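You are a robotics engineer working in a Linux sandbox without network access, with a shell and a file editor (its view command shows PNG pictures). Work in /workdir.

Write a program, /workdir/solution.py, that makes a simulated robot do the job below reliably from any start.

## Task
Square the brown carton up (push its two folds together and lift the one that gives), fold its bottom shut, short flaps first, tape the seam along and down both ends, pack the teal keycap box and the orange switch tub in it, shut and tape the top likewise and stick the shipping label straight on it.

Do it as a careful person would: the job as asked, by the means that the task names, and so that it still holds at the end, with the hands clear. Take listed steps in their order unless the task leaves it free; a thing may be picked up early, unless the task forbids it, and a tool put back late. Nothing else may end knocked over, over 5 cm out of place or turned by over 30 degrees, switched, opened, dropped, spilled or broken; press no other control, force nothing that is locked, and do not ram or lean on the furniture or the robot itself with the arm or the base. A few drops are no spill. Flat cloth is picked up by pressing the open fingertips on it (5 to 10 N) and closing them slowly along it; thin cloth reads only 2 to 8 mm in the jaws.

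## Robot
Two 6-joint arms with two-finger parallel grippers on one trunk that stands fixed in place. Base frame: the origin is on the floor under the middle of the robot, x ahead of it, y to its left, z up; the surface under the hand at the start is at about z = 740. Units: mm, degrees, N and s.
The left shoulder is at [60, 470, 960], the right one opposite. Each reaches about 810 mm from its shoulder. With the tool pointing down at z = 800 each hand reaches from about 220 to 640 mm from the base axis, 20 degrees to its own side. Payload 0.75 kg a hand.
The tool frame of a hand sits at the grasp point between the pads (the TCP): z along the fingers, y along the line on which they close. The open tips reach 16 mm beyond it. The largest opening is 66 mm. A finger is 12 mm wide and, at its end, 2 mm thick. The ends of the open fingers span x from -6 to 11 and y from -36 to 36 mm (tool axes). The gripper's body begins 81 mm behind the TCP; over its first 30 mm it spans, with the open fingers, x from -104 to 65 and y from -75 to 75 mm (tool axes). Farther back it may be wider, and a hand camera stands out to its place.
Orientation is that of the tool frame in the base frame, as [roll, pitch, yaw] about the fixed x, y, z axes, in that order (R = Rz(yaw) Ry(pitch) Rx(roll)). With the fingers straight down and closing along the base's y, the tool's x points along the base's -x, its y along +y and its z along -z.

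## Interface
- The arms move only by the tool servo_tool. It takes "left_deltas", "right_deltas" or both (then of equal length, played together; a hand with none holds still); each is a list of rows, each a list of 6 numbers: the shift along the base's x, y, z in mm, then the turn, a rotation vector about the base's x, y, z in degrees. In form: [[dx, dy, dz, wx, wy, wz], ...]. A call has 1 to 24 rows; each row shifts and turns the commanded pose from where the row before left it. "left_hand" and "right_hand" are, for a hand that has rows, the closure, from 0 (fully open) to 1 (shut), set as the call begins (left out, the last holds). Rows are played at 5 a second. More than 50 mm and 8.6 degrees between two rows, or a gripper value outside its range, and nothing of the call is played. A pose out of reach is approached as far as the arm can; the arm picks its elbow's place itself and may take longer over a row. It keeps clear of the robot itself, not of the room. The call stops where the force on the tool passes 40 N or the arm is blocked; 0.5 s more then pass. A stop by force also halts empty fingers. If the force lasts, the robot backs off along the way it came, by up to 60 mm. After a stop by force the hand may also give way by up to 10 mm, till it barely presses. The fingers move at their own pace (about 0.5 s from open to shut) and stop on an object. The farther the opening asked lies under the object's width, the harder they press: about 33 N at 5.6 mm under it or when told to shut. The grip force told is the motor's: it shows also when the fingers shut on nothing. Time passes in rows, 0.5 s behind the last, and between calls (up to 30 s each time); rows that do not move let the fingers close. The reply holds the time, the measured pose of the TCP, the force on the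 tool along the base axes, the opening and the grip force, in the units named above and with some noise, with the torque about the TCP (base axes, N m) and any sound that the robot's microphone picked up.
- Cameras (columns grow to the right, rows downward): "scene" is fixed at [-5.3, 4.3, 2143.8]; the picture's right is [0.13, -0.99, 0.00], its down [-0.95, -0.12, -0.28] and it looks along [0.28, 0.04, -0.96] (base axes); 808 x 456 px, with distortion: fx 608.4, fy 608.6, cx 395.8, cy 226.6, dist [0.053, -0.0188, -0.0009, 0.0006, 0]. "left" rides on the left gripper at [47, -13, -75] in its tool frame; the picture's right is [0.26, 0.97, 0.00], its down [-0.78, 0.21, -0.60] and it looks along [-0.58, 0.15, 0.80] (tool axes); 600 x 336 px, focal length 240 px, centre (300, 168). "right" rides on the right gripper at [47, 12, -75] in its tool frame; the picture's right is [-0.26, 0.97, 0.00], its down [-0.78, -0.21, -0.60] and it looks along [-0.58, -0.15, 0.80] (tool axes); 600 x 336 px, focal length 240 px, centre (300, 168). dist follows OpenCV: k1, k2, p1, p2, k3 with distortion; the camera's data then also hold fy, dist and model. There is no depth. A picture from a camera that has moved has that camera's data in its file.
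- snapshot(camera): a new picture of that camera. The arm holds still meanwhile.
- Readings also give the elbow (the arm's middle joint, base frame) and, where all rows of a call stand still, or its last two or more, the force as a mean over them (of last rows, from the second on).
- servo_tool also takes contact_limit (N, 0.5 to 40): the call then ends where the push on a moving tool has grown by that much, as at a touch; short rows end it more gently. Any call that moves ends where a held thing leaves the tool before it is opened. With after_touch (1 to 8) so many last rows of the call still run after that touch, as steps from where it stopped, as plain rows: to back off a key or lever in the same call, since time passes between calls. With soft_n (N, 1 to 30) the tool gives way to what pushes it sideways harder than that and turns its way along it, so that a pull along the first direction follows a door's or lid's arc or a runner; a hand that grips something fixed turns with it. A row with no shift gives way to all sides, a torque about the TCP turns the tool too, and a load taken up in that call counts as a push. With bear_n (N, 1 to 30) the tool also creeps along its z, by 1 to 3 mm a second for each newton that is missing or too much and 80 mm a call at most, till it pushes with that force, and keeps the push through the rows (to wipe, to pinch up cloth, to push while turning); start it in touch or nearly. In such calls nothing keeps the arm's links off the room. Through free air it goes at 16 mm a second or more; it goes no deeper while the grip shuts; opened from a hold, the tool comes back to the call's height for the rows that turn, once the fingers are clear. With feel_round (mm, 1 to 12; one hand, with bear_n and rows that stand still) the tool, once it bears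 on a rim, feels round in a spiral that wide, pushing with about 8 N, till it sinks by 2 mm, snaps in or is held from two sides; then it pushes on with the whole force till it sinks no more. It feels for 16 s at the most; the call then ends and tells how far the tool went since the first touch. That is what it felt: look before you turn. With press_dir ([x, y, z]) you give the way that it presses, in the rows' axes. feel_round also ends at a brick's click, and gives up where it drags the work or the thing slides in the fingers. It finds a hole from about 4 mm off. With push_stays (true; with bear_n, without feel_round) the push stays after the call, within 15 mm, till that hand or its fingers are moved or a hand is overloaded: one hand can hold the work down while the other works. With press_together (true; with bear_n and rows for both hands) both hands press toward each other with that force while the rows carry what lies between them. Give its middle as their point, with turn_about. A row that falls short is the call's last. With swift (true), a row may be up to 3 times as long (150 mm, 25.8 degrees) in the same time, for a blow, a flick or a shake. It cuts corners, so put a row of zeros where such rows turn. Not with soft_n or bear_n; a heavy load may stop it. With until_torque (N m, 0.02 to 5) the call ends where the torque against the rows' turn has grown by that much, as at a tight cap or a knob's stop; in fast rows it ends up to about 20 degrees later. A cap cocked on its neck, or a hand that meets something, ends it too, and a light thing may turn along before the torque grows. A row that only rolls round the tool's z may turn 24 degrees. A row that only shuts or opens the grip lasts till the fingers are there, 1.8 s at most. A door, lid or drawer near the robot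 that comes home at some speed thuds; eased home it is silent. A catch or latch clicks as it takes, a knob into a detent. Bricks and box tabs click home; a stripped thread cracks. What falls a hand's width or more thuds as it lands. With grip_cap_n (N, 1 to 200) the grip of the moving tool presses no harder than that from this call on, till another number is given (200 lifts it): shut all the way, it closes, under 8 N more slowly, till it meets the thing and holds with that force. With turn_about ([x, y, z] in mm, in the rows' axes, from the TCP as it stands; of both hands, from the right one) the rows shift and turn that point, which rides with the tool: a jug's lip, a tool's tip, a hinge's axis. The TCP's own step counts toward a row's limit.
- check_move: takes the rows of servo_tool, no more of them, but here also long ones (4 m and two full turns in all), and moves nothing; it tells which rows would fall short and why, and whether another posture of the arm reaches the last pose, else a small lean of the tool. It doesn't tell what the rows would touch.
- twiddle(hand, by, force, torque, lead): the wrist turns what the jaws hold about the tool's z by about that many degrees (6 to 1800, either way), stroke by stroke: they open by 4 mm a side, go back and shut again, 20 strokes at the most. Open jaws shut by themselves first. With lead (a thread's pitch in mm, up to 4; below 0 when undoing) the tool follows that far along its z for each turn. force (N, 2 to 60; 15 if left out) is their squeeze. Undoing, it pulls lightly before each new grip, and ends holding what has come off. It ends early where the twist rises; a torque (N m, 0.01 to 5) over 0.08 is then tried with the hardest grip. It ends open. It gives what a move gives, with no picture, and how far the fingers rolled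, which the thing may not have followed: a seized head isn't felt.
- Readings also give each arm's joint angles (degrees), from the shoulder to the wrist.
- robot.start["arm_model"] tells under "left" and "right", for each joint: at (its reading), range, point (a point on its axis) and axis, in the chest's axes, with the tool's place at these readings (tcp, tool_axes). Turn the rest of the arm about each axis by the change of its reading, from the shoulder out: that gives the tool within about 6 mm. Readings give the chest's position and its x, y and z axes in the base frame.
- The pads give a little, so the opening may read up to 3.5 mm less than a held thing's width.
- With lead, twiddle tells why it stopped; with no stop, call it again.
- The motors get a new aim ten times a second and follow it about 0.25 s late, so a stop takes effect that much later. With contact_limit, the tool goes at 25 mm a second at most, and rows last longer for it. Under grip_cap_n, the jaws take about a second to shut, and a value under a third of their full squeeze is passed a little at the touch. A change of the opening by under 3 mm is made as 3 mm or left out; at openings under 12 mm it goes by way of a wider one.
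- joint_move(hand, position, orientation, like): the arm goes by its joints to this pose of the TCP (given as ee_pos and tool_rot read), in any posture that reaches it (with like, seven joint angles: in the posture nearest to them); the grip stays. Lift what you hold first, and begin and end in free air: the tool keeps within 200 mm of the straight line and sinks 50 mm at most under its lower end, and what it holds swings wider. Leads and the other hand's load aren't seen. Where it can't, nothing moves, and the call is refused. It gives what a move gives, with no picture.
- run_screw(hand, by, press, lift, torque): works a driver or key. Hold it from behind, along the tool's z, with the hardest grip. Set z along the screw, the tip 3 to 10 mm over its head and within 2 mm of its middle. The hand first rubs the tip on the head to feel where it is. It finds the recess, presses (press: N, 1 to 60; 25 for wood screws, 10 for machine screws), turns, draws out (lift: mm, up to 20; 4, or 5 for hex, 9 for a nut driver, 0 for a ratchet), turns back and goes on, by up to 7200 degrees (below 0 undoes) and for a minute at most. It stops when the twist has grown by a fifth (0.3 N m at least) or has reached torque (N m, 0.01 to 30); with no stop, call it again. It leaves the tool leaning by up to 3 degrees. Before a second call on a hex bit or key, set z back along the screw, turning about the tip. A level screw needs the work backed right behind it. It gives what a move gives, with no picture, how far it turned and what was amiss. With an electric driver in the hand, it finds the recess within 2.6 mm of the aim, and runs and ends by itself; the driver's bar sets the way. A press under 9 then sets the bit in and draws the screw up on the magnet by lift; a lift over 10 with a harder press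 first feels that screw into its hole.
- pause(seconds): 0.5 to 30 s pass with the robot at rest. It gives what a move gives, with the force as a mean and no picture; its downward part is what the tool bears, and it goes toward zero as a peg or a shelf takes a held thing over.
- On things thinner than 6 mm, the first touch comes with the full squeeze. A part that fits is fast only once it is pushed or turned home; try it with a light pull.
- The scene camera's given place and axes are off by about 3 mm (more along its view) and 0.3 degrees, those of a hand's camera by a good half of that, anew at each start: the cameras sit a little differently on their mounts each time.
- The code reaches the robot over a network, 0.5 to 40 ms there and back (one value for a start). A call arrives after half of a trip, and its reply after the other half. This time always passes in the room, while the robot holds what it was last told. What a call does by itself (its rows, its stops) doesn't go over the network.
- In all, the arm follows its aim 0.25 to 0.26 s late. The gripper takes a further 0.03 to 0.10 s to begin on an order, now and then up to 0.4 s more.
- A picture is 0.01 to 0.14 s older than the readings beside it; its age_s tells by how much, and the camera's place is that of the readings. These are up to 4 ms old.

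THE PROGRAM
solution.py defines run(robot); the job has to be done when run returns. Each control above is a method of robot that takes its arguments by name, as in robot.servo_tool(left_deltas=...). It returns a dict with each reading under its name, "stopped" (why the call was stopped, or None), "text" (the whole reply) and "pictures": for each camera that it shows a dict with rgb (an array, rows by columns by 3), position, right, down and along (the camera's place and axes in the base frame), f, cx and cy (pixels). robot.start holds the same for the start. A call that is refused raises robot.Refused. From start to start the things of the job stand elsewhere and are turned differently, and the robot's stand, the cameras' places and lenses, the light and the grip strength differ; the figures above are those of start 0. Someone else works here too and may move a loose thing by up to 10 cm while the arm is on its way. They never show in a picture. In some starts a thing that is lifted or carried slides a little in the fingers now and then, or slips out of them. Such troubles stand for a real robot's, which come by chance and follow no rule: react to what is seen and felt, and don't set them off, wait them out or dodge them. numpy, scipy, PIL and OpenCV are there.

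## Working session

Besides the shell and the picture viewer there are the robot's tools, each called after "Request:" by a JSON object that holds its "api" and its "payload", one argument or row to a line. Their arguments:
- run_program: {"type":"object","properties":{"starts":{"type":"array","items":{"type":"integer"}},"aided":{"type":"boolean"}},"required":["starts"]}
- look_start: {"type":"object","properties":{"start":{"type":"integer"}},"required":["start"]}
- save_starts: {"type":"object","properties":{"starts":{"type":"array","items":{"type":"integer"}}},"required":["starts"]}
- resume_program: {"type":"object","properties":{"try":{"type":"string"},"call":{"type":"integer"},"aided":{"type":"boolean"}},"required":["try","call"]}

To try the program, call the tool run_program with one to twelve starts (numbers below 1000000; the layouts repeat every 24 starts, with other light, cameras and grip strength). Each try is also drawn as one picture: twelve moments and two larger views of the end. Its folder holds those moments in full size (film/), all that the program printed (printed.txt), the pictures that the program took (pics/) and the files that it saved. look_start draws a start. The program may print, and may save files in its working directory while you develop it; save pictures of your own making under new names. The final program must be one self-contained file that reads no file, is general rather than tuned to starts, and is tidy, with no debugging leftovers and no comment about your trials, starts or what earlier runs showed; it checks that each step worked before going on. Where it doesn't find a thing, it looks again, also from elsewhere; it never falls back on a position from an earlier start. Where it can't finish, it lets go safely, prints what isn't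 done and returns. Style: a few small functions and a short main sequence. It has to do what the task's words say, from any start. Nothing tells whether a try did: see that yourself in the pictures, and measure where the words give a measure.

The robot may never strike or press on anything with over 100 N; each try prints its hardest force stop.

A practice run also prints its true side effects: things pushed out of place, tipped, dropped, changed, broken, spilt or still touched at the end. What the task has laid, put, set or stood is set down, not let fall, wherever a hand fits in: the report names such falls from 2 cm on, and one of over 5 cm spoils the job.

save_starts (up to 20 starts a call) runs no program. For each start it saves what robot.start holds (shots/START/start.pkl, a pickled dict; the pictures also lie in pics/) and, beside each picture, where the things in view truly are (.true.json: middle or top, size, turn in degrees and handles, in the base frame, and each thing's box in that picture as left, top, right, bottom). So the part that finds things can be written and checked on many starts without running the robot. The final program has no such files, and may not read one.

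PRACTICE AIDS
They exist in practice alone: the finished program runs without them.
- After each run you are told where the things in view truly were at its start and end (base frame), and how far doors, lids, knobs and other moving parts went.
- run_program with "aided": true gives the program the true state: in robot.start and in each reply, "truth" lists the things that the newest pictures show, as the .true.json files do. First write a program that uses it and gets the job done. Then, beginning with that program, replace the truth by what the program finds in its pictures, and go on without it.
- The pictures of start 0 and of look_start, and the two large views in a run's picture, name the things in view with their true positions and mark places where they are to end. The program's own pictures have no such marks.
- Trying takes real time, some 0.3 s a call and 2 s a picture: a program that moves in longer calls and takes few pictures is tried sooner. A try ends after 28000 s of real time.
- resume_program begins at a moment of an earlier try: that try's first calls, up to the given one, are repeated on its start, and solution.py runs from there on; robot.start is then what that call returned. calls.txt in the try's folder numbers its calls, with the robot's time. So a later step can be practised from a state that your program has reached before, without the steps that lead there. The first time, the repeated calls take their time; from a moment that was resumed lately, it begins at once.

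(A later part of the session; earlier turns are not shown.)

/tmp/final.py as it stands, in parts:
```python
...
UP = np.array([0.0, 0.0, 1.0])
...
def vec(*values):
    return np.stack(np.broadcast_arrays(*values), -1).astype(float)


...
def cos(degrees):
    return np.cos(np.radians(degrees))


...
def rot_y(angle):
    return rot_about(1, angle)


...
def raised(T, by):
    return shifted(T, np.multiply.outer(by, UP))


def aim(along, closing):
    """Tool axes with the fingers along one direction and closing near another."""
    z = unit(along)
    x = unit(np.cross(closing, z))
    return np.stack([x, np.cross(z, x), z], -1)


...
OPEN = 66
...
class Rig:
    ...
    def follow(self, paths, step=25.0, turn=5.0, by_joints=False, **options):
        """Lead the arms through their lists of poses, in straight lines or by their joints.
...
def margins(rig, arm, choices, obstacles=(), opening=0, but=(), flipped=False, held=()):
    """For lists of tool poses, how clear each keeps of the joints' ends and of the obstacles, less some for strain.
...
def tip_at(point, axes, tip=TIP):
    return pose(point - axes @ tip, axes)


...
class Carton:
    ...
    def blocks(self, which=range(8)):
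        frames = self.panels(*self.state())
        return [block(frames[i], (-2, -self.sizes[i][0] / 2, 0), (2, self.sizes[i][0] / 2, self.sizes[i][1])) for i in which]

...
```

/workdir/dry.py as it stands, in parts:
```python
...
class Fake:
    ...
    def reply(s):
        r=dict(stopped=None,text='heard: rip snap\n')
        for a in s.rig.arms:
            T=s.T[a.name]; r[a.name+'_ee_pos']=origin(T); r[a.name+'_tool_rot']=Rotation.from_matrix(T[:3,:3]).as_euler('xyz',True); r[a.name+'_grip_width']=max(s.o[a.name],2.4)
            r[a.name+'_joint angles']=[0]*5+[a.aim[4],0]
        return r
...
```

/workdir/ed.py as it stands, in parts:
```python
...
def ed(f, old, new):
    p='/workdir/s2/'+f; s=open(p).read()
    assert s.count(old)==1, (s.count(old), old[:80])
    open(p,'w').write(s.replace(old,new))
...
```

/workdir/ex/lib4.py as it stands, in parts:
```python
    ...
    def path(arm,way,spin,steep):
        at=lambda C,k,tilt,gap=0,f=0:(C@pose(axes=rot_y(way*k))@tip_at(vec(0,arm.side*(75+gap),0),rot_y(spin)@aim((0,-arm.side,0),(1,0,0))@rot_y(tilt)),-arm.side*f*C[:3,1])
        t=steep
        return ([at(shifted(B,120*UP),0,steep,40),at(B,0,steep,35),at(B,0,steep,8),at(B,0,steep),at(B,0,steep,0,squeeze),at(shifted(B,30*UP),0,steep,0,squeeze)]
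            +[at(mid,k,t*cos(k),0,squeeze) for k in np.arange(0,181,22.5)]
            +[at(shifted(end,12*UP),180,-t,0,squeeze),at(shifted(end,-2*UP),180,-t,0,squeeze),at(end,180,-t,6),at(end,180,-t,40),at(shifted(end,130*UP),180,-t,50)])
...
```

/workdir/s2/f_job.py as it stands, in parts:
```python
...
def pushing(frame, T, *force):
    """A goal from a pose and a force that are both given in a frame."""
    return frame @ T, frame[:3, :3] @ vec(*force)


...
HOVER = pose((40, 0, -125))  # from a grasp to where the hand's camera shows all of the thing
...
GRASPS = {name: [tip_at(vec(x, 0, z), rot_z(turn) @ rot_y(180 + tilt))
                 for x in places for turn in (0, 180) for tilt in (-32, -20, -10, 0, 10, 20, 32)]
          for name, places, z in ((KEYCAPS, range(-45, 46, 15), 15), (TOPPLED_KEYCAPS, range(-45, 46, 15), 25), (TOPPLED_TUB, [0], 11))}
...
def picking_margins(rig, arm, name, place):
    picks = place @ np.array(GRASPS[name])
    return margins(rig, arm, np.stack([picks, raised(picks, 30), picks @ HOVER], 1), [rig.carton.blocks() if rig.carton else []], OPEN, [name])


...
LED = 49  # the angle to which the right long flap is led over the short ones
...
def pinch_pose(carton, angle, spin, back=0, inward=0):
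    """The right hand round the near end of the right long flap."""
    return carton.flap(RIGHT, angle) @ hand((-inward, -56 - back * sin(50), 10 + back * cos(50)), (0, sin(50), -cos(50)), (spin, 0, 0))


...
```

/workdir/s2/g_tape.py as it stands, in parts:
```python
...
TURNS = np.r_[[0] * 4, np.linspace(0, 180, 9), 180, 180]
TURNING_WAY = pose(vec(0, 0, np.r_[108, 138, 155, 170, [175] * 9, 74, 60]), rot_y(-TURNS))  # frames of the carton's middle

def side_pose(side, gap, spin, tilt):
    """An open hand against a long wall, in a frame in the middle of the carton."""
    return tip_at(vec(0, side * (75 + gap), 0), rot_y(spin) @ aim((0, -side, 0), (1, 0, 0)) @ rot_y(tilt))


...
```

Request:
{"api": "resume_program", "payload": {
  "try": "106_start90",
  "call": 626,
  "aided": true
}}

```text
start 90: the program ran to its end; ended at 1200 s after 112 calls; force stops 0; side effects: none; picture: runs/108_start90/film.png
truly, at the start (base frame, mm): teal keycap box middle [400.0, -98.0, 756.0], turned 60.0 degrees; brown carton inside top [525.0, 336.0, 818.0], turned -169.0 degrees; orange switch tub middle [465.0, 99.0, 771.0], turned -159.0 degrees; shipping label middle [593.0, 57.0, 815.0], turned -125.0 degrees; brown carton right top flap middle [370.0, 185.0, 744.0], turned to -0.0 degrees (shut 90.0, open 0.0); brown carton back top flap middle [400.0, 187.0, 751.0], turned to 0.0 degrees (shut 90.0, open 0.0); brown carton back bottom flap middle [369.0, 352.0, 751.0], turned to 0.0 degrees (shut 90.0, open 0.0); brown carton back wall middle [385.0, 269.0, 751.0], turned to 178.0 degrees (shut 90.0, open 0.0); label feeder middle [620.0, 38.0, 777.0], turned -125.0 degrees; brown carton front bottom flap middle [516.0, 380.0, 742.0],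 turned to 0.0 degrees (shut 90.0, open 0.0); brown carton left bottom flap middle [547.0, 381.0, 748.0], turned to 0.0 degrees (shut 90.0, open 0.0); brown carton left wall middle [562.0, 303.0, 748.0], turned to 2.0 degrees (shut 90.0, open 0.0); brown carton front top flap middle [547.0, 215.0, 742.0], turned to 0.0 degrees (shut 90.0, open 0.0); brown carton left top flap middle [576.0, 224.0, 748.0], turned to 0.0 degrees (shut 90.0, open 0.0); blue tape gun middle [529.0, 584.0, 769.0], turned 17.0 degrees; sticker roll middle [366.0, -400.0, 752.0], turned 90.0 degrees
truly, at the end (base frame, mm): brown carton middle [325.0, 123.0, 787.0], turned 42.0 degrees; shipping label middle [593.0, 57.0, 815.0], turned -125.0 degrees; brown carton right top flap middle [428.0, 111.0, 829.0], turned to 90.0 degrees (shut 90.0, open 0.0); brown carton left top flap middle [325.0, 21.0, 829.0], turned to 90.0 degrees (shut 90.0, open 0.0); brown carton right wall middle [456.0, 137.0, 787.0], turned to 89.2 degrees (shut 90.0, open 0.0); brown carton left wall middle [296.0, -5.0, 787.0], turned to 89.2 degrees (shut 90.0, open 0.0); brown carton front top flap middle [350.0, 94.0, 833.0], turned to 90.2 degrees (shut 90.0, open 0.0); brown carton back top flap middle [403.0, 37.0, 833.0], turned to 90.3 degrees (shut 90.0, open 0.0); brown carton back wall middle [428.0, 9.0, 787.0], turned to 90.8 degrees (shut 90.0, open 0.0); label feeder middle [620.0, 38.0, 777.0], turned -125.0 degrees; blue tape gun middle [539.0, 595.0, 769.0], turned 25.0 degrees; sticker roll middle [366.0, -400.0, 752.0], turned 90.0 degrees; carton leaflet middle [821.0, 259.0, 873.0], turned -89.0 degrees
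truly, parts that move: brown carton right top flap turns from 90 (shut) to 0 (open) degrees: -0 at the start, -0 to 90 on the way, 90 at the end; brown carton back top flap turns from 90 (shut) to 0 (open) degrees: 0 at the start, 0 to 90.3 on the way, 90.3 at the end; brown carton back bottom flap turns from 90 (shut) to 0 (open) degrees: 0 at the start, 0 to 0 on the way, 0 at the end; brown carton back wall turns from 90 (shut) to 0 (open) degrees: 178 at the start, 90.6 to 178 on the way, 90.8 at the end; brown carton front bottom flap turns from 90 (shut) to 0 (open) degrees: 0 at the start, 0 to 0 on the way, 0 at the end; brown carton left bottom flap turns from 90 (shut) to 0 (open) degrees: 0 at the start, 0 to 0 on the way, 0 at the end; brown carton left wall turns from 90 (shut) to 0 (open) degrees: 2 at the start, 2 to 89.4 on the way, 89.2 at the end; brown carton front top flap turns from 90 (shut) to 0 (open) degrees: 0 at the start, 0 to 90.3 on the way, 90.2 at the end
```

```bash
cd /workdir; grep -E "^ roller|TROUBLE|^tape" runs/108_start90/log.txt | cut -c1-120 | sed -n '12,40p'; grep "== STAGE" runs/104_start27/log.txt
```

```text
 roller (-121, -14, 1, 0, 5.5, '') [-120.    5.  -21.] 1 T[-117.    8.  -22.]0 w24.1
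 roller (-120, -2, 1, 0, 5.5, '') [-120.    5.   -8.] 1 T[-119.    8.  -11.]1 w24.1
 roller (-126, 2, -4, 0, 0.0, '') [-130.    8.   -4.] -4 T[-129.   13.   -8.]-4 w22.1
 roller (-126, 26, -4, 0, 0.0, '') [-131.    7.   19.] -4 T[-129.   11.   15.]-4 w21.8
 roller (-94, 26, -4, 0, 0.0, '') [-97.   0.  18.] -4 T[-97.   6.  14.]-4 w21.8
 roller (-92, 10, -4, 9, 0.0, ' rip') [-100.   -1.   11.] -3 T[-97.   9.   8.]-4 w22.1
 roller (-75, 9, 0, 12, 1.0, ' rip') [-80.   1.  11.] 1 T[-74.  11.   8.]-1 w22.1
 roller (-25, 10, 9, 13.530000000000001, 1.0, ' rip, rip') [-31.   1.  11.] 10 T[-26.  12.   8.]8 w21.8
 roller (40, 10, 10, 13.332, 1.0, ' rip, rip') [38.  3. 12.] 10 T[39. 13.  8.]10 w21.8
 roller (85, 10, 11, 13.332, 1.0, ' rip') [81.  3. 12.] 11 T[82. 12.  8.]11 w21.8
 roller (100, 10, 22, 13, 0.0, '') [91.  2. 11.] 23 T[87. 13.  8.]23 w22.1
 roller (112, 12, 42, 3, 0.0, ' rip') [109.   6.   8.] 42 T[102.  14.   8.]44 w22.1
 roller (133, 4, 56, 0, 0.0, '') [131.   7.  -3.] 56 T[131.  15.  -8.]55 w21.8
 roller (133, -19, 56, 0, 0.0, '') [131.   7. -26.] 56 T[130.  13. -30.]55 w21.8
 roller (128, -19, 56, 0, -4.0, ' rip') [131.   5. -35.] 53 T[127.  14. -36.]53 w22.4
 roller (128, -38, 56, 0, -5.5, ' rip, snap, rip') [130.   5. -53.] 53 T[129.  20. -56.]52 w23.8
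 roller (128, -48, 56, 0, -5.5, '') [129.   1. -52.] 55 T[130.  25. -58.]54 w24.1
 roller (128, -48, 44, 0, -4.0, '') [128.   3. -51.] 45 T[131.  26. -57.]43 w24.1
 roller (128, -48, 36, 0, -4.0, ' snap') [129.   3. -51.] 37 T[131.  26. -56.]36 w24.1
 roller (150, -44, 35, 0, 0.0, '') [142.   3. -49.] 35 T[167.  27. -63.]28 w23.1
 roller (155, 30, 10, 0, 0.0, '') [151.   8.  23.] 10 T[163.  24.  14.]7 w21.8
tape [64 73 62 61 63 61 61 60 57 53 49 56 37 36] [0.3 0.4 0.7 0.2 0.2]
== STAGE survey call 69 t 109 cpu 20 grip 0.2 MB 316
== STAGE clear_table call 115 t 159 cpu 22 grip 21.5 MB 316
== STAGE square_up call 175 t 249 cpu 29 grip 21.5 MB 316
== STAGE stand_up call 193 t 290 cpu 31 grip 21.5 MB 316
== STAGE fold_flaps call 264 t 400 cpu 40 grip 21.5 MB 316
== STAGE tape_seam call 372 t 603 cpu 69 grip 21.5 MB 316
== STAGE turn_over call 401 t 676 cpu 84 grip 21.5 MB 316
== STAGE fill call 511 t 814 cpu 102 grip 21.5 MB 316
== STAGE fold_flaps call 578 t 917 cpu 111 grip 21.5 MB 316
== STAGE tape_seam call 774 t 1258 cpu 141 grip 21.5 MB 316
== STAGE stick_label call 865 t 1398 cpu 152 grip 21.5 MB 316
== STAGE park call 868 t 1402 cpu 152 grip 21.5 MB 316
```

```bash
cd /workdir; sed -i "s/r\[a.name+'_grip_width'\]=/r[a.name+'_gripper_force']=30; r[a.name+'_grip_width']=/" dry.py; grep -c gripper_force dry.py; python3 dry.py 6 2>&1 | tail -5 | cut -c1-200; python3 fin.py; wc solution.py; awk 'length>140' solution.py | cut -c1-170; grep -n -i -E "DEV|log\(|trial|start [0-9]|run [0-9]" solution.py | head
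```

```text
1
    site labelling_scores:2347 [344. 125.] 40 margins [12] score 10 here 10
    label in hand [0. 0. 0. 0. 0.] 1
    rolls [12.8 12.9 12.7 13.   9.1 13.1]
    label [  0.  26. -77.] 0.0
    calls 465 MB 154 cpu 35 take_label/r/label:-69
unused [] twice ['joints', 'place', 'pose', 'room', 'panels', 'touch']
undefined set()
2464 lines; longest 146 over 140: 4
  2464  15135 117861 solution.py
    return margins(rig, arm, np.stack([picks, raised(picks, 30), picks @ HOVER], 1), [rig.carton.blocks() if rig.carton else []], OPEN, [name])
    rig.follow({right: [(pinch_pose(carton, angle, spin), -down * UP) for angle, down in ((31, 6), (40, 4), (LED, 0))]}, step=10, turn=4, batch=3)
    return np.stack([raised(TURNING_WAY[i], up) @ side_pose(side, gap, spin, tilt * cos(TURNS[i])) for i, gap, up in stations], 1), spin, tilt
        return {arm: pushing(site, raised(TURNING_WAY[i], up) @ side_pose(arm.side, gap, spin, tilt * cos(TURNS[i])), 0, -arm.side * push, 0)
2162:        red, _, blue = np.moveaxis(np.log(view.sample(cv2.blur(view.rgb, (3, 3)), points) + 1.0), -1, 0)
```

```bash
cd /workdir; cat > /tmp/e1.py <<'E'
import sys; sys.path.insert(0,'/workdir')
from ed import *
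ed('f_job.py', '''    picks = place @ np.array(GRASPS[name])
    return margins(rig, arm, np.stack([picks, raised(picks, 30), picks @ HOVER], 1), [rig.carton.blocks() if rig.carton else []], OPEN, [name])''',
'''    picks, around = place @ np.array(GRASPS[name]), rig.carton.blocks() if rig.carton else []
    return margins(rig, arm, np.stack([picks, raised(picks, 30), picks @ HOVER], 1), [around], OPEN, [name])''')
ed('f_job.py', '''    rig.follow({right: [(pinch_pose(carton, angle, spin), -down * UP) for angle, down in ((31, 6), (40, 4), (LED, 0))]}, step=10, turn=4, batch=3)''',
'''    leading = [(pinch_pose(carton, angle, spin), -down * UP) for angle, down in ((31, 6), (40, 4), (LED, 0))]
    rig.follow({right: leading}, step=10, turn=4, batch=3)''')
ed('g_tape.py', '''def side_pose(side, gap, spin, tilt):
    """An open hand against a long wall, in a frame in the middle of the carton."""
    return tip_at(vec(0, side * (75 + gap), 0), rot_y(spin) @ aim((0, -side, 0), (1, 0, 0)) @ rot_y(tilt))
''', '''def side_pose(side, spin, tilt, i, gap, up):
    """An open hand against a long wall, at some stage of the turn."""
    axes = rot_y(spin) @ aim((0, -side, 0), (1, 0, 0)) @ rot_y(tilt * cos(TURNS[i]))
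    return raised(TURNING_WAY[i], up) @ tip_at(vec(0, side * (75 + gap), 0), axes)
''')
ed('g_tape.py', '''np.stack([raised(TURNING_WAY[i], up) @ side_pose(side, gap, spin, tilt * cos(TURNS[i])) for i, gap, up in stations], 1), spin, tilt''',
 '''np.stack([side_pose(side, spin, tilt, *station) for station in stations], 1), spin, tilt''')
ed('g_tape.py', '''        return {arm: pushing(site, raised(TURNING_WAY[i], up) @ side_pose(arm.side, gap, spin, tilt * cos(TURNS[i])), 0, -arm.side * push, 0)
                for arm, (spin, tilt) in holds.items()}''',
'''        return {arm: pushing(site, side_pose(arm.side, *hold, i, gap, up), 0, -arm.side * push, 0) for arm, hold in holds.items()}''')
E
python3 /tmp/e1.py; ./mk.sh; python3 dry.py -v 0 2>&1 | grep -E "turn|calls|TROUBLE|Error" | cut -c1-200; python3 fin.py /tmp/final.py; ./mk.sh; tail -2 solution.py
```

```text
    site turning_scores:2238 [356.  65.] 10 margins [14, 10] score 8 here -58
    site turning_scores:2238 [356.  65.] 10 margins [14, 10] score 8 here 8
     plan turn_over:2249 l 14
     plan turn_over:2249 r 10
    calls 427 MB 153 cpu 28 take_label/r/label:-69
unused [] twice ['touch', 'place', 'room', 'pose', 'panels', 'joints']
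undefined set()
2465 lines; longest 140 over 140: 0
        pickle.dump(dict(pics=D.pics), open('dump.pkl', 'wb'))
STEPS = [s for s, _ in STEPS] + [park]; LAST = len(STEPS); TRIES = 5
```

Request:
{"api": "run_program", "payload": {
  "starts": [96,97,98,99,100,101,102,103,104,105,106,107]
}}

```text
start 96: the program ran to its end; ended at 1181 s after 750 calls; force stops 0; side effects: none; picture: runs/109_start96/film.png
truly, at the start (base frame, mm): teal keycap box middle [318.0, -242.0, 756.0], turned 125.0 degrees; brown carton inside top [330.0, 211.0, 818.0], turned -69.0 degrees; orange switch tub middle [425.0, -81.0, 771.0], turned -147.0 degrees; shipping label middle [541.0, -128.0, 815.0], turned -92.0 degrees; brown carton right bottom flap middle [356.0, 29.0, 744.0], turned to -0.0 degrees (shut 90.0, open 0.0); brown carton back bottom flap middle [342.0, 56.0, 751.0], turned to 0.0 degrees (shut 90.0, open 0.0); brown carton back wall middle [420.0, 85.0, 751.0], turned to 178.0 degrees (shut 90.0, open 0.0); label feeder middle [574.0, -129.0, 777.0], turned -92.0 degrees; brown carton left wall middle [357.0, 254.0, 748.0], turned to 2.0 degrees (shut 90.0, open 0.0); brown carton left bottom flap middle [282.0, 225.0, 748.0], turned to 0.0 degrees (shut 90.0, open 0.0); brown carton left top flap middle [431.0, 282.0, 748.0], turned to 0.0 degrees (shut 90.0, open 0.0); brown carton front bottom flap middle [289.0, 196.0, 742.0], turned to 0.0 degrees (shut 90.0, open 0.0); brown carton front top flap middle [446.0, 255.0, 742.0], turned to 0.0 degrees (shut 90.0, open 0.0); brown carton back top flap middle [499.0, 115.0, 751.0], turned to 0.0 degrees (shut 90.0, open 0.0); blue tape gun middle [443.0, 502.0, 769.0], turned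 17.0 degrees
truly, at the end (base frame, mm): brown carton middle [315.0, 118.0, 787.0], turned 45.0 degrees; shipping label middle [346.0, 82.0, 835.0], turned -45.0 degrees; sticker roll middle [316.0, -500.0, 752.0], turned 90.0 degrees; blue tape gun middle [450.0, 505.0, 769.0], turned 17.0 degrees; teal t-shirt middle [500.0, -755.0, 742.0], its own corners (two of the hem, then the upper outer ends) [[231.0, -586.0, 742.0], [250.0, -950.0, 743.0], [641.0, -1022.0, 743.0], [612.0, -474.0, 743.0]], the middle of its top edge [724.0, -743.0, 742.0], 100% lying open; brown carton right top flap middle [419.0, 114.0, 829.0], turned to 89.8 degrees (shut 90.0, open 0.0); brown carton front top flap middle [342.0, 91.0, 833.0], turned to 90.1 degrees (shut 90.0, open 0.0); brown carton right wall middle [446.0, 141.0, 787.0], turned to 88.8 degrees (shut 90.0, open 0.0)
truly, parts that move: brown carton right bottom flap turns from 90 (shut) to 0 (open) degrees: -0 at the start, -0 to 102.3 on the way, 89.7 at the end; brown carton back bottom flap turns from 90 (shut) to 0 (open) degrees: 0 at the start, -0.6 to 90.3 on the way, 90 at the end; brown carton back wall turns from 90 (shut) to 0 (open) degrees: 178 at the start, 87.7 to 178 on the way, 91.2 at the end; brown carton left wall turns from 90 (shut) to 0 (open) degrees: 2 at the start, 2 to 92.4 on the way, 88.8 at the end; brown carton left bottom flap turns from 90 (shut) to 0 (open) degrees: 0 at the start, 0 to 110.4 on the way, 89.7 at the end; brown carton left top flap turns from 90 (shut) to 0 (open) degrees: 0 at the start, 0 to 104.7 on the way, 89.8 at the end; brown carton front bottom flap turns from 90 (shut) to 0 (open) degrees: 0 at the start, -4.2 to 90.3 on the way, 90 at the end; brown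 carton front top flap turns from 90 (shut) to 0 (open) degrees: 0 at the start, -78.7 to 90.3 on the way, 90.1 at the end

start 97: the program ran to its end; ended at 1211 s after 749 calls; force stops 0; side effects: none; picture: runs/109_start97/film.png
truly, at the start (base frame, mm): teal keycap box middle [372.0, -166.0, 756.0], turned 71.0 degrees; orange switch tub middle [308.0, -17.0, 771.0], turned 157.0 degrees; shipping label middle [561.0, -129.0, 815.0], turned -72.0 degrees; brown carton left top flap middle [419.0, 273.0, 748.0], turned to 0.0 degrees (shut 90.0, open 0.0); brown carton front top flap middle [440.0, 251.0, 742.0], turned to 0.0 degrees (shut 90.0, open 0.0); blue tape gun middle [416.0, 515.0, 769.0], turned 5.0 degrees; brown carton back bottom flap middle [400.0, 30.0, 751.0], turned to 0.0 degrees (shut 90.0, open 0.0); brown carton right bottom flap middle [422.0, 9.0, 744.0], turned to -0.0 degrees (shut 90.0, open 0.0); carton leaflet middle [716.0, 291.0, 873.0], turned -90.0 degrees; brown carton left wall middle [356.0, 223.0, 748.0], turned to 2.0 degrees (shut 90.0, open 0.0); brown carton back top flap middle [533.0, 133.0, 751.0], turned to -0.1 degrees (shut 90.0, open 0.0); brown carton back wall middle [466.0, 82.0, 751.0], turned to 178.0 degrees (shut 90.0, open 0.0); label feeder middle [592.0, -118.0, 777.0], turned -72.0 degrees; brown carton left bottom flap middle [293.0, 174.0, 748.0], turned to 0.0 degrees (shut 90.0, open 0.0); brown carton front bottom flap middle [308.0, 148.0, 742.0], turned to 0.0 degrees (shut 90.0, open 0.0)
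truly, at the end (base frame, mm): brown carton middle [295.0, 158.0, 787.0], turned 50.0 degrees; shipping label middle [333.0, 119.0, 835.0], turned -41.0 degrees; sticker roll middle [316.0, -500.0, 752.0], turned 90.0 degrees; blue tape gun middle [425.0, 506.0, 769.0], turned -7.0 degrees; brown carton right top flap middle [400.0, 162.0, 829.0], turned to 89.9 degrees (shut 90.0, open 0.0); brown carton front top flap middle [325.0, 133.0, 833.0], turned to 90.2 degrees (shut 90.0, open 0.0); brown carton right wall middle [424.0, 192.0, 787.0], turned to 88.6 degrees (shut 90.0, open 0.0); teal t-shirt middle [500.0, -755.0, 742.0], its own corners (two of the hem, then the upper outer ends) [[231.0, -586.0, 742.0], [250.0, -950.0, 743.0], [641.0, -1022.0, 743.0], [612.0, -474.0, 743.0]], the middle of its top edge [724.0, -743.0, 742.0], 100% lying open; brown carton back top flap middle [386.0, 87.0, 833.0], turned to 90.2 degrees (shut 90.0, open 0.0); brown carton left top flap middle [311.0, 57.0, 829.0], turned to 89.9 degrees (shut 90.0, open 0.0)
truly, parts that move: brown carton left top flap turns from 90 (shut) to 0 (open) degrees: 0 at the start, 0 to 105.6 on the way, 89.9 at the end; brown carton front top flap turns from 90 (shut) to 0 (open) degrees: 0 at the start, -81.9 to 90.3 on the way, 90.2 at the end; brown carton back bottom flap turns from 90 (shut) to 0 (open) degrees: 0 at the start, -0.8 to 90.3 on the way, 90 at the end; brown carton right bottom flap turns from 90 (shut) to 0 (open) degrees: -0 at the start, -0 to 100.6 on the way, 89.7 at the end; brown carton left wall turns from 90 (shut) to 0 (open) degrees: 2 at the start, 2 to 91.1 on the way, 88.6 at the end; brown carton back top flap turns from 90 (shut) to 0 (open) degrees: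 -0.1 at the start, -76.4 to 90.3 on the way, 90.2 at the end; brown carton back wall turns from 90 (shut) to 0 (open) degrees: 178 at the start, 89 to 178 on the way, 91.4 at the end; brown carton left bottom flap turns from 90 (shut) to 0 (open) degrees: 0 at the start, 0 to 109.1 on the way, 89.7 at the end

start 98: the program ran to its end; ended at 1246 s after 823 calls; force stops 0; side effects: none; picture: runs/109_start98/film.png
truly, at the start (base frame, mm): teal keycap box middle [480.0, 35.0, 756.0], turned -98.0 degrees; brown carton inside top [590.0, 319.0, 818.0], turned -174.0 degrees; orange switch tub middle [355.0, 76.0, 771.0], turned 87.0 degrees; shipping label middle [604.0, -105.0, 815.0], turned -90.0 degrees; brown carton right bottom flap middle [406.0, 340.0, 744.0], turned to -0.0 degrees (shut 90.0, open 0.0); brown carton back bottom flap middle [436.0, 347.0, 751.0], turned to 0.0 degrees (shut 90.0, open 0.0); brown carton back wall middle [445.0, 264.0, 751.0], turned to 178.0 degrees (shut 90.0, open 0.0); brown carton right top flap middle [424.0, 181.0, 744.0], turned to -0.0 degrees (shut 90.0, open 0.0); brown carton back top flap middle [454.0, 181.0, 751.0], turned to 0.0 degrees (shut 90.0, open 0.0); blue tape gun middle [480.0, 489.0, 769.0], turned 10.0 degrees; brown carton front bottom flap middle [585.0, 363.0, 742.0], turned to 0.0 degrees (shut 90.0, open 0.0); label feeder middle [637.0, -105.0, 777.0], turned -90.0 degrees; brown carton left bottom flap middle [615.0, 363.0, 748.0], turned to 0.0 degrees (shut 90.0, open 0.0); brown carton left wall middle [624.0, 283.0, 748.0], turned to 2.0 degrees (shut 90.0, open 0.0); brown carton front top flap middle [603.0, 197.0, 742.0], turned to 0.0 degrees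 (shut 90.0, open 0.0); brown carton left top flap middle [632.0, 204.0, 748.0], turned to 0.0 degrees (shut 90.0, open 0.0)
truly, at the end (base frame, mm): brown carton middle [336.0, 139.0, 787.0], turned 42.0 degrees; shipping label middle [368.0, 98.0, 835.0], turned -47.0 degrees; sticker roll middle [416.0, -500.0, 752.0], turned 90.0 degrees; blue tape gun middle [487.0, 495.0, 769.0], turned 12.0 degrees; brown carton front top flap middle [362.0, 111.0, 833.0], turned to 90.2 degrees (shut 90.0, open 0.0); brown carton right top flap middle [440.0, 129.0, 829.0], turned to 89.9 degrees (shut 90.0, open 0.0); brown carton right wall middle [468.0, 154.0, 787.0], turned to 89.1 degrees (shut 90.0, open 0.0); teal t-shirt middle [600.0, -754.0, 742.0], its own corners (two of the hem, then the upper outer ends) [[331.0, -586.0, 742.0], [351.0, -950.0, 743.0], [742.0, -1022.0, 743.0], [713.0, -473.0, 743.0]], the middle of its top edge [824.0, -742.0, 742.0], 100% lying open
truly, parts that move: brown carton right bottom flap turns from 90 (shut) to 0 (open) degrees: -0 at the start, -0 to 108.6 on the way, 89.7 at the end; brown carton back bottom flap turns from 90 (shut) to 0 (open) degrees: 0 at the start, -0.9 to 90.3 on the way, 90 at the end; brown carton back wall turns from 90 (shut) to 0 (open) degrees: 178 at the start, 88.9 to 178 on the way, 90.9 at the end; brown carton right top flap turns from 90 (shut) to 0 (open) degrees: -0 at the start, -0.1 to 107 on the way, 89.9 at the end; brown carton back top flap turns from 90 (shut) to 0 (open) degrees: 0 at the start, -75.7 to 90.3 on the way, 90.1 at the end; brown carton front bottom flap turns from 90 (shut) to 0 (open) degrees: 0 at the start, -4.5 to 90.3 on the way, 90 at the end; brown carton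 left bottom flap turns from 90 (shut) to 0 (open) degrees: 0 at the start, 0 to 112.1 on the way, 89.7 at the end; brown carton left wall turns from 90 (shut) to 0 (open) degrees: 2 at the start, 2 to 91.1 on the way, 89.1 at the end

start 99: the program ran to its end; ended at 1198 s after 754 calls; force stops 0; side effects: none; picture: runs/109_start99/film.png
truly, at the start (base frame, mm): teal keycap box middle [319.0, -69.0, 756.0], turned -81.0 degrees; brown carton inside top [390.0, 281.0, 818.0], turned -114.0 degrees; orange switch tub middle [424.0, -154.0, 771.0], turned -77.0 degrees; shipping label middle [599.0, 20.0, 815.0], turned -110.0 degrees; brown carton left bottom flap middle [366.0, 325.0, 748.0], turned to 0.0 degrees (shut 90.0, open 0.0); brown carton front bottom flap middle [350.0, 299.0, 742.0], turned to 0.0 degrees (shut 90.0, open 0.0); brown carton right top flap middle [427.0, 68.0, 744.0], turned to -0.0 degrees (shut 90.0, open 0.0); brown carton left wall middle [439.0, 292.0, 748.0], turned to 2.0 degrees (shut 90.0, open 0.0); brown carton right wall middle [353.0, 100.0, 744.0], turned to 2.0 degrees (shut 90.0, open 0.0); brown carton back top flap middle [442.0, 94.0, 751.0], turned to 0.0 degrees (shut 90.0, open 0.0); brown carton back wall middle [366.0, 128.0, 751.0], turned to 178.0 degrees (shut 90.0, open 0.0); brown carton right bottom flap middle [280.0, 133.0, 744.0], turned to -0.0 degrees (shut 90.0, open 0.0); brown carton left top flap middle [512.0, 260.0, 748.0], turned to 0.0 degrees (shut 90.0, open 0.0); brown carton back bottom flap middle [289.0, 162.0, 751.0], turned to 0.0 degrees (shut 90.0, open 0.0); brown carton front top flap middle [503.0, 231.0, 742.0], turned to 0.0 degrees (shut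 90.0, open 0.0); blue tape gun middle [448.0, 527.0, 769.0], turned 15.0 degrees
truly, at the end (base frame, mm): brown carton middle [326.0, 119.0, 787.0], turned 44.0 degrees; shipping label middle [393.0, 39.0, 835.0], turned -46.0 degrees; sticker roll middle [366.0, -500.0, 752.0], turned 90.0 degrees; blue tape gun middle [448.0, 530.0, 769.0], turned 17.0 degrees; teal t-shirt middle [550.0, -755.0, 742.0], its own corners (two of the hem, then the upper outer ends) [[281.0, -586.0, 742.0], [300.0, -950.0, 743.0], [691.0, -1022.0, 743.0], [662.0, -474.0, 743.0]], the middle of its top edge [774.0, -743.0, 742.0], 100% lying open; brown carton front top flap middle [352.0, 91.0, 833.0], turned to 90.2 degrees (shut 90.0, open 0.0); brown carton right top flap middle [430.0, 111.0, 829.0], turned to 89.9 degrees (shut 90.0, open 0.0); brown carton right wall middle [457.0, 138.0, 787.0], turned to 88.7 degrees (shut 90.0, open 0.0)
truly, parts that move: brown carton left bottom flap turns from 90 (shut) to 0 (open) degrees: 0 at the start, 0 to 108.5 on the way, 89.7 at the end; brown carton front bottom flap turns from 90 (shut) to 0 (open) degrees: 0 at the start, -4.1 to 90.3 on the way, 90 at the end; brown carton right top flap turns from 90 (shut) to 0 (open) degrees: -0 at the start, -0.1 to 106.7 on the way, 89.9 at the end; brown carton left wall turns from 90 (shut) to 0 (open) degrees: 2 at the start, 2 to 91.6 on the way, 88.7 at the end; brown carton right wall turns from 90 (shut) to 0 (open) degrees: 2 at the start, 2 to 91.6 on the way, 88.7 at the end; brown carton back top flap turns from 90 (shut) to 0 (open) degrees: 0 at the start, -78.8 to 90.3 on the way, 90.2 at the end; brown carton back wall turns from 90 (shut) to 0 (open) degrees: 178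 at the start, 88.4 to 178 on the way, 91.3 at the end; brown carton right bottom flap turns from 90 (shut) to 0 (open) degrees: -0 at the start, -0 to 100.8 on the way, 89.7 at the end

start 100: the program ran to its end; ended at 1212 s after 777 calls; force stops 0; side effects: none; picture: runs/109_start100/film.png
truly, at the start (base frame, mm): teal keycap box middle [411.0, -232.0, 756.0], turned -144.0 degrees; brown carton inside top [414.0, 258.0, 818.0], turned -54.0 degrees; orange switch tub middle [458.0, -50.0, 771.0], turned 177.0 degrees; shipping label middle [634.0, -121.0, 815.0], turned -101.0 degrees; brown carton left top flap middle [492.0, 353.0, 748.0], turned to 0.0 degrees (shut 90.0, open 0.0); brown carton left wall middle [428.0, 306.0, 748.0], turned to 2.0 degrees (shut 90.0, open 0.0); brown carton back bottom flap middle [466.0, 111.0, 751.0], turned to 0.0 degrees (shut 90.0, open 0.0); brown carton front top flap middle [513.0, 331.0, 742.0], turned to 0.0 degrees (shut 90.0, open 0.0); brown carton left bottom flap middle [363.0, 259.0, 748.0], turned to 0.0 degrees (shut 90.0, open 0.0); brown carton front bottom flap middle [378.0, 232.0, 742.0], turned to 0.0 degrees (shut 90.0, open 0.0); blue tape gun middle [503.0, 537.0, 769.0], turned 11.0 degrees; brown carton back wall middle [534.0, 160.0, 751.0], turned to 178.0 degrees (shut 90.0, open 0.0); brown carton back top flap middle [601.0, 210.0, 751.0], turned to 0.0 degrees (shut 90.0, open 0.0); label feeder middle [666.0, -128.0, 777.0], turned -101.0 degrees
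truly, at the end (base frame, mm): brown carton middle [339.0, 136.0, 787.0], turned 41.0 degrees; shipping label middle [371.0, 94.0, 835.0], turned -50.0 degrees; sticker roll middle [416.0, -500.0, 752.0], turned 90.0 degrees; blue tape gun middle [512.0, 548.0, 769.0], turned 16.0 degrees; brown carton front top flap middle [365.0, 108.0, 833.0], turned to 90.2 degrees (shut 90.0, open 0.0); brown carton right top flap middle [443.0, 124.0, 829.0], turned to 89.9 degrees (shut 90.0, open 0.0); brown carton right wall middle [472.0, 150.0, 787.0], turned to 88.8 degrees (shut 90.0, open 0.0)
truly, parts that move: brown carton left top flap turns from 90 (shut) to 0 (open) degrees: 0 at the start, 0 to 105.9 on the way, 89.9 at the end; brown carton left wall turns from 90 (shut) to 0 (open) degrees: 2 at the start, 2 to 91.5 on the way, 88.8 at the end; brown carton back bottom flap turns from 90 (shut) to 0 (open) degrees: 0 at the start, -0.7 to 90.3 on the way, 90 at the end; brown carton front top flap turns from 90 (shut) to 0 (open) degrees: 0 at the start, -83.3 to 90.3 on the way, 90.2 at the end; brown carton left bottom flap turns from 90 (shut) to 0 (open) degrees: 0 at the start, 0 to 111.3 on the way, 89.7 at the end; brown carton front bottom flap turns from 90 (shut) to 0 (open) degrees: 0 at the start, -4.7 to 90.3 on the way, 90 at the end; brown carton back wall turns from 90 (shut) to 0 (open) degrees: 178 at the start, 88.5 to 178 on the way, 91.2 at the end; brown carton back top flap turns from 90 (shut) to 0 (open) degrees: 0 at the start, -75.1 to 90.3 on the way, 90.1 at the end

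start 101: the program ran to its end; ended at 1338 s after 811 calls; force stops 1, the hardest at 45 N; side effects: none; picture: runs/109_start101/film.png
truly, at the start (base frame, mm): teal keycap box middle [340.0, -69.0, 756.0], turned 139.0 degrees; brown carton inside top [442.0, 386.0, 818.0], turned -120.0 degrees; orange switch tub middle [363.0, 65.0, 771.0], turned 155.0 degrees; shipping label middle [546.0, 20.0, 815.0], turned -103.0 degrees; label feeder middle [578.0, 13.0, 777.0], turned -103.0 degrees; brown carton right top flap middle [454.0, 171.0, 744.0], turned to -0.0 degrees (shut 90.0, open 0.0); brown carton right wall middle [385.0, 211.0, 744.0], turned to 2.0 degrees (shut 90.0, open 0.0); brown carton left bottom flap middle [422.0, 433.0, 748.0], turned to 0.0 degrees (shut 90.0, open 0.0); brown carton front bottom flap middle [404.0, 409.0, 742.0], turned to 0.0 degrees (shut 90.0, open 0.0); brown carton back top flap middle [472.0, 195.0, 751.0], turned to 0.0 degrees (shut 90.0, open 0.0); brown carton back bottom flap middle [328.0, 280.0, 751.0], turned to 0.0 degrees (shut 90.0, open 0.0); brown carton back wall middle [400.0, 237.0, 751.0], turned to 178.0 degrees (shut 90.0, open 0.0); brown carton right bottom flap middle [316.0, 252.0, 744.0], turned to -0.0 degrees (shut 90.0, open 0.0); brown carton left wall middle [491.0, 392.0, 748.0], turned to 2.0 degrees (shut 90.0, open 0.0); blue tape gun middle [438.0, 599.0, 769.0], turned 14.0 degrees; brown carton left top flap middle [560.0, 352.0, 748.0], turned to 0.0 degrees (shut 90.0, open 0.0)
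truly, at the end (base frame, mm): brown carton middle [304.0, 151.0, 787.0], turned 40.0 degrees; shipping label middle [368.0, 73.0, 835.0], turned -53.0 degrees; sticker roll middle [316.0, -400.0, 752.0], turned 90.0 degrees; teal t-shirt middle [500.0, -654.0, 742.0], its own corners (two of the hem, then the upper outer ends) [[231.0, -486.0, 742.0], [251.0, -850.0, 743.0], [642.0, -922.0, 743.0], [613.0, -374.0, 743.0]], the middle of its top edge [724.0, -643.0, 742.0], 100% lying open; blue tape gun middle [451.0, 593.0, 769.0], turned 4.0 degrees; brown carton front top flap middle [329.0, 122.0, 833.0], turned to 90.2 degrees (shut 90.0, open 0.0); brown carton right top flap middle [408.0, 137.0, 829.0], turned to 89.8 degrees (shut 90.0, open 0.0); brown carton right wall middle [437.0, 162.0, 787.0], turned to 88.8 degrees (shut 90.0, open 0.0); badge tub middle [296.0, -905.0, 760.0], turned -90.0 degrees; brown carton back top flap middle [381.0, 64.0, 833.0], turned to 90.1 degrees (shut 90.0, open 0.0); brown carton left top flap middle [302.0, 50.0, 829.0], turned to 89.8 degrees (shut 90.0, open 0.0)
truly, parts that move: brown carton right top flap turns from 90 (shut) to 0 (open) degrees: -0 at the start, -0.1 to 104.7 on the way, 89.8 at the end; brown carton right wall turns from 90 (shut) to 0 (open) degrees: 2 at the start, 2 to 92.1 on the way, 88.8 at the end; brown carton left bottom flap turns from 90 (shut) to 0 (open) degrees: 0 at the start, 0 to 108.8 on the way, 89.7 at the end; brown carton front bottom flap turns from 90 (shut) to 0 (open) degrees: 0 at the start, -5.4 to 90.3 on the way, 90 at the end; brown carton back top flap turns from 90 (shut) to 0 (open) degrees: 0 at the start, -79.2 to 90.3 on the way, 90.1 at the end; brown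 carton back bottom flap turns from 90 (shut) to 0 (open) degrees: 0 at the start, -0.6 to 90.3 on the way, 90 at the end; brown carton back wall turns from 90 (shut) to 0 (open) degrees: 178 at the start, 87.9 to 178 on the way, 91.2 at the end; brown carton right bottom flap turns from 90 (shut) to 0 (open) degrees: -0 at the start, -0 to 110.6 on the way, 89.7 at the end
a move fell short: stopped in row 5 (left hand): the force on the tool passed its limit at 45 N: trying again

start 102: the program ran to its end; ended at 1329 s after 816 calls; force stops 0; side effects: none; picture: runs/109_start102/film.png
truly, at the start (base frame, mm): teal keycap box middle [399.0, -127.0, 756.0], turned -76.0 degrees; brown carton inside top [302.0, 359.0, 818.0], turned -73.0 degrees; orange switch tub middle [393.0, 6.0, 771.0], turned -75.0 degrees; shipping label middle [556.0, 65.0, 815.0], turned -102.0 degrees; brown carton right bottom flap middle [317.0, 175.0, 744.0], turned to -0.0 degrees (shut 90.0, open 0.0); brown carton back bottom flap middle [304.0, 203.0, 751.0], turned to 0.0 degrees (shut 90.0, open 0.0); brown carton left top flap middle [407.0, 423.0, 748.0], turned to 0.0 degrees (shut 90.0, open 0.0); brown carton back wall middle [384.0, 228.0, 751.0], turned to 178.0 degrees (shut 90.0, open 0.0); brown carton left wall middle [330.0, 399.0, 748.0], turned to 2.0 degrees (shut 90.0, open 0.0); brown carton front top flap middle [419.0, 396.0, 742.0], turned to 0.0 degrees (shut 90.0, open 0.0); blue tape gun middle [419.0, 613.0, 769.0], turned 11.0 degrees; brown carton left bottom flap middle [254.0, 376.0, 748.0], turned to 0.0 degrees (shut 90.0, open 0.0); brown carton front bottom flap middle [259.0, 346.0, 742.0], turned to 0.0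 degrees (shut 90.0, open 0.0); brown carton back top flap middle [464.0, 253.0, 751.0], turned to 0.0 degrees (shut 90.0, open 0.0); label feeder middle [589.0, 58.0, 777.0], turned -102.0 degrees; carton leaflet middle [757.0, 372.0, 873.0], turned -94.0 degrees
truly, at the end (base frame, mm): brown carton middle [283.0, 167.0, 787.0], turned 39.0 degrees; shipping label middle [347.0, 88.0, 835.0], turned -50.0 degrees; sticker roll middle [316.0, -400.0, 752.0], turned 90.0 degrees; teal t-shirt middle [500.0, -655.0, 742.0], its own corners (two of the hem, then the upper outer ends) [[231.0, -486.0, 742.0], [250.0, -850.0, 743.0], [641.0, -922.0, 743.0], [612.0, -374.0, 743.0]], the middle of its top edge [724.0, -643.0, 742.0], 100% lying open; blue tape gun middle [426.0, 617.0, 769.0], turned 11.0 degrees; brown carton right top flap middle [387.0, 152.0, 829.0], turned to 89.9 degrees (shut 90.0, open 0.0); brown carton front top flap middle [308.0, 138.0, 833.0], turned to 90.2 degrees (shut 90.0, open 0.0); brown carton right wall middle [416.0, 177.0, 787.0], turned to 88.7 degrees (shut 90.0, open 0.0); badge tub middle [296.0, -905.0, 760.0], turned -90.0 degrees; brown carton back top flap middle [359.0, 80.0, 833.0], turned to 90.2 degrees (shut 90.0, open 0.0); brown carton left top flap middle [280.0, 66.0, 829.0], turned to 89.9 degrees (shut 90.0, open 0.0)
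truly, parts that move: brown carton right bottom flap turns from 90 (shut) to 0 (open) degrees: -0 at the start, -0.2 to 104.9 on the way, 89.7 at the end; brown carton back bottom flap turns from 90 (shut) to 0 (open) degrees: 0 at the start, -0.7 to 90.3 on the way, 90 at the end; brown carton left top flap turns from 90 (shut) to 0 (open) degrees: 0 at the start, 0 to 105.6 on the way, 89.9 at the end; brown carton back wall turns from 90 (shut) to 0 (open) degrees: 178 at the start, 88.5 to 178 on the way, 91.3 at the end; brown carton left wall turns from 90 (shut) to 0 (open) degrees: 2 at the start, 2 to 91.5 on the way, 88.7 at the end; brown carton front top flap turns from 90 (shut) to 0 (open) degrees: 0 at the start, -80.6 to 90.3 on the way, 90.2 at the end; brown carton left bottom flap turns from 90 (shut) to 0 (open) degrees: 0 at the start, 0 to 110.4 on the way, 89.7 at the end; brown carton front bottom flap turns from 90 (shut) to 0 (open) degrees: 0 at the start, -3.6 to 90.3 on the way, 90 at the end

start 103: the program ran to its end; ended at 1206 s after 771 calls; force stops 0; side effects: none; picture: runs/109_start103/film.png
truly, at the start (base frame, mm): teal keycap box middle [325.0, -173.0, 756.0], turned 81.0 degrees; brown carton inside top [406.0, 270.0, 818.0], turned -90.0 degrees; orange switch tub middle [390.0, -36.0, 771.0], turned -117.0 degrees; shipping label middle [554.0, -105.0, 815.0], turned -90.0 degrees; brown carton right bottom flap middle [366.0, 90.0, 744.0], turned to -0.0 degrees (shut 90.0, open 0.0); brown carton back bottom flap middle [362.0, 120.0, 751.0], turned to 0.0 degrees (shut 90.0, open 0.0); label feeder middle [587.0, -105.0, 777.0], turned -90.0 degrees; brown carton back wall middle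 [446.0, 120.0, 751.0], turned to 178.0 degrees (shut 90.0, open 0.0); blue tape gun middle [430.0, 489.0, 769.0], turned 10.0 degrees; brown carton left wall middle [446.0, 300.0, 748.0], turned to 2.0 degrees (shut 90.0, open 0.0); brown carton left bottom flap middle [366.0, 300.0, 748.0], turned to 0.0 degrees (shut 90.0, open 0.0); brown carton front bottom flap middle [362.0, 270.0, 742.0], turned to 0.0 degrees (shut 90.0, open 0.0); brown carton left top flap middle [526.0, 300.0, 748.0], turned to 0.0 degrees (shut 90.0, open 0.0); brown carton back top flap middle [530.0, 120.0, 751.0], turned to 0.0 degrees (shut 90.0, open 0.0); brown carton front top flap middle [530.0, 270.0, 742.0], turned to 0.0 degrees (shut 90.0, open 0.0)
truly, at the end (base frame, mm): brown carton middle [321.0, 126.0, 787.0], turned 41.0 degrees; shipping label middle [353.0, 84.0, 835.0], turned -51.0 degrees; sticker roll middle [366.0, -500.0, 752.0], turned 90.0 degrees; blue tape gun middle [437.0, 498.0, 769.0], turned 12.0 degrees; teal t-shirt middle [550.0, -755.0, 742.0], its own corners (two of the hem, then the upper outer ends) [[281.0, -586.0, 742.0], [300.0, -950.0, 743.0], [691.0, -1022.0, 743.0], [662.0, -474.0, 743.0]], the middle of its top edge [774.0, -743.0, 742.0], 100% lying open; brown carton front top flap middle [346.0, 98.0, 833.0], turned to 90.2 degrees (shut 90.0, open 0.0); brown carton right top flap middle [425.0, 114.0, 829.0], turned to 89.9 degrees (shut 90.0, open 0.0); brown carton right wall middle [453.0, 140.0, 787.0], turned to 88.8 degrees (shut 90.0, open 0.0)
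truly, parts that move: brown carton right bottom flap turns from 90 (shut) to 0 (open) degrees: -0 at the start, -0 to 103.2 on the way, 89.7 at the end; brown carton back bottom flap turns from 90 (shut) to 0 (open) degrees: 0 at the start, -0.5 to 90.3 on the way, 90.1 at the end; brown carton back wall turns from 90 (shut) to 0 (open) degrees: 178 at the start, 88.5 to 178 on the way, 91.2 at the end; brown carton left wall turns from 90 (shut) to 0 (open) degrees: 2 at the start, 2 to 91.5 on the way, 88.8 at the end; brown carton left bottom flap turns from 90 (shut) to 0 (open) degrees: 0 at the start, 0 to 110.3 on the way, 89.7 at the end; brown carton front bottom flap turns from 90 (shut) to 0 (open) degrees: 0 at the start, -5.6 to 90.3 on the way, 90 at the end; brown carton left top flap turns from 90 (shut) to 0 (open) degrees: 0 at the start, 0 to 106.3 on the way, 89.9 at the end; brown carton back top flap turns from 90 (shut) to 0 (open) degrees: 0 at the start, -74.9 to 90.3 on the way, 90.1 at the end

start 104: the program ran to its end; ended at 1228 s after 780 calls; force stops 0; side effects: none; picture: runs/109_start104/film.png
truly, at the start (base frame, mm): teal keycap box middle [301.0, -158.0, 756.0], turned 91.0 degrees; brown carton inside top [409.0, 113.0, 818.0], turned 14.0 degrees; orange switch tub middle [465.0, -48.0, 771.0], turned -63.0 degrees; shipping label middle [580.0, -97.0, 815.0], turned -91.0 degrees; brown carton left wall middle [370.0, 145.0, 748.0], turned to 2.0 degrees (shut 90.0, open 0.0); brown carton left top flap middle [351.0, 222.0, 748.0], turned to 0.0 degrees (shut 90.0, open 0.0); brown carton left bottom flap middle [389.0, 67.0, 748.0], turned to 0.0 degrees (shut 90.0, open 0.0); brown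 carton front top flap middle [380.0, 233.0, 742.0], turned to 0.0 degrees (shut 90.0, open 0.0); brown carton front bottom flap middle [419.0, 70.0, 742.0], turned to 0.0 degrees (shut 90.0, open 0.0); brown carton back wall middle [545.0, 187.0, 751.0], turned to 178.0 degrees (shut 90.0, open 0.0); brown carton back top flap middle [525.0, 269.0, 751.0], turned to 0.0 degrees (shut 90.0, open 0.0); brown carton back bottom flap middle [565.0, 106.0, 751.0], turned to 0.0 degrees (shut 90.0, open 0.0); label feeder middle [613.0, -97.0, 777.0], turned -91.0 degrees; sticker roll middle [366.0, -450.0, 752.0], turned 90.0 degrees
truly, at the end (base frame, mm): brown carton middle [328.0, 114.0, 787.0], turned 41.0 degrees; shipping label middle [358.0, 71.0, 835.0], turned -50.0 degrees; sticker roll middle [366.0, -450.0, 752.0], turned 90.0 degrees; blue tape gun middle [543.0, 526.0, 769.0], turned 27.0 degrees; teal t-shirt middle [550.0, -705.0, 742.0], its own corners (two of the hem, then the upper outer ends) [[281.0, -536.0, 742.0], [300.0, -900.0, 743.0], [691.0, -972.0, 743.0], [662.0, -424.0, 743.0]], the middle of its top edge [774.0, -693.0, 742.0], 100% lying open; brown carton front top flap middle [353.0, 85.0, 833.0], turned to 90.2 degrees (shut 90.0, open 0.0); brown carton right top flap middle [431.0, 101.0, 829.0], turned to 89.9 degrees (shut 90.0, open 0.0); brown carton right wall middle [460.0, 127.0, 787.0], turned to 89.2 degrees (shut 90.0, open 0.0)
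truly, parts that move: brown carton left wall turns from 90 (shut) to 0 (open) degrees: 2 at the start, 2 to 92 on the way, 89.2 at the end; brown carton left top flap turns from 90 (shut) to 0 (open) degrees: 0 at the start, 0 to 107.5 on the way, 89.9 at the end; brown carton left bottom flap turns from 90 (shut) to 0 (open) degrees: 0 at the start, 0 to 110.4 on the way, 89.7 at the end; brown carton front top flap turns from 90 (shut) to 0 (open) degrees: 0 at the start, -78.1 to 90.3 on the way, 90.2 at the end; brown carton front bottom flap turns from 90 (shut) to 0 (open) degrees: 0 at the start, -5.3 to 90.3 on the way, 90 at the end; brown carton back wall turns from 90 (shut) to 0 (open) degrees: 178 at the start, 88 to 178 on the way, 90.8 at the end; brown carton back top flap turns from 90 (shut) to 0 (open) degrees: 0 at the start, -76 to 90.3 on the way, 90.1 at the end; brown carton back bottom flap turns from 90 (shut) to 0 (open) degrees: 0 at the start, -0.6 to 90.3 on the way, 90 at the end

start 105: the program ran to its end; ended at 1236 s after 789 calls; force stops 0; side effects: none; picture: runs/109_start105/film.png
truly, at the start (base frame, mm): teal keycap box middle [364.0, -174.0, 756.0], turned 49.0 degrees; brown carton inside top [472.0, 248.0, 818.0], turned -95.0 degrees; orange switch tub middle [513.0, -202.0, 771.0], turned -179.0 degrees; shipping label middle [604.0, -105.0, 815.0], turned -90.0 degrees; brown carton right bottom flap middle [417.0, 72.0, 744.0], turned to -0.0 degrees (shut 90.0, open 0.0); brown carton back bottom flap middle [415.0, 103.0, 751.0], turned to 0.0 degrees (shut 90.0, open 0.0); brown carton front bottom flap middle [428.0, 252.0, 742.0], turned to 0.0 degrees (shut 90.0, open 0.0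); brown carton left bottom flap middle [434.0, 282.0, 748.0], turned to 0.0 degrees (shut 90.0, open 0.0); brown carton right wall middle [496.0, 65.0, 744.0], turned to 2.0 degrees (shut 90.0, open 0.0); brown carton back wall middle [499.0, 96.0, 751.0], turned to 178.0 degrees (shut 90.0, open 0.0); brown carton left wall middle [514.0, 275.0, 748.0], turned to 2.0 degrees (shut 90.0, open 0.0); label feeder middle [637.0, -105.0, 777.0], turned -90.0 degrees; brown carton back top flap middle [583.0, 89.0, 751.0], turned to 0.0 degrees (shut 90.0, open 0.0); brown carton left top flap middle [593.0, 269.0, 748.0], turned to 0.0 degrees (shut 90.0, open 0.0); brown carton front top flap middle [595.0, 238.0, 742.0], turned to 0.0 degrees (shut 90.0, open 0.0); blue tape gun middle [480.0, 489.0, 769.0], turned 10.0 degrees
truly, at the end (base frame, mm): brown carton middle [342.0, 140.0, 787.0], turned 40.0 degrees; shipping label middle [367.0, 89.0, 835.0], turned -46.0 degrees; sticker roll middle [416.0, -500.0, 752.0], turned 90.0 degrees; blue tape gun middle [488.0, 493.0, 769.0], turned 12.0 degrees; brown carton front top flap middle [367.0, 111.0, 833.0], turned to 90.2 degrees (shut 90.0, open 0.0); brown carton right top flap middle [446.0, 126.0, 829.0], turned to 89.9 degrees (shut 90.0, open 0.0); brown carton right wall middle [474.0, 152.0, 787.0], turned to 88.7 degrees (shut 90.0, open 0.0); teal t-shirt middle [600.0, -755.0, 742.0], its own corners (two of the hem, then the upper outer ends) [[331.0, -586.0, 742.0], [350.0, -950.0, 743.0], [741.0, -1022.0, 743.0], [712.0, -474.0, 743.0]], the middle of its top edge [824.0, -743.0, 742.0], 100% lying open
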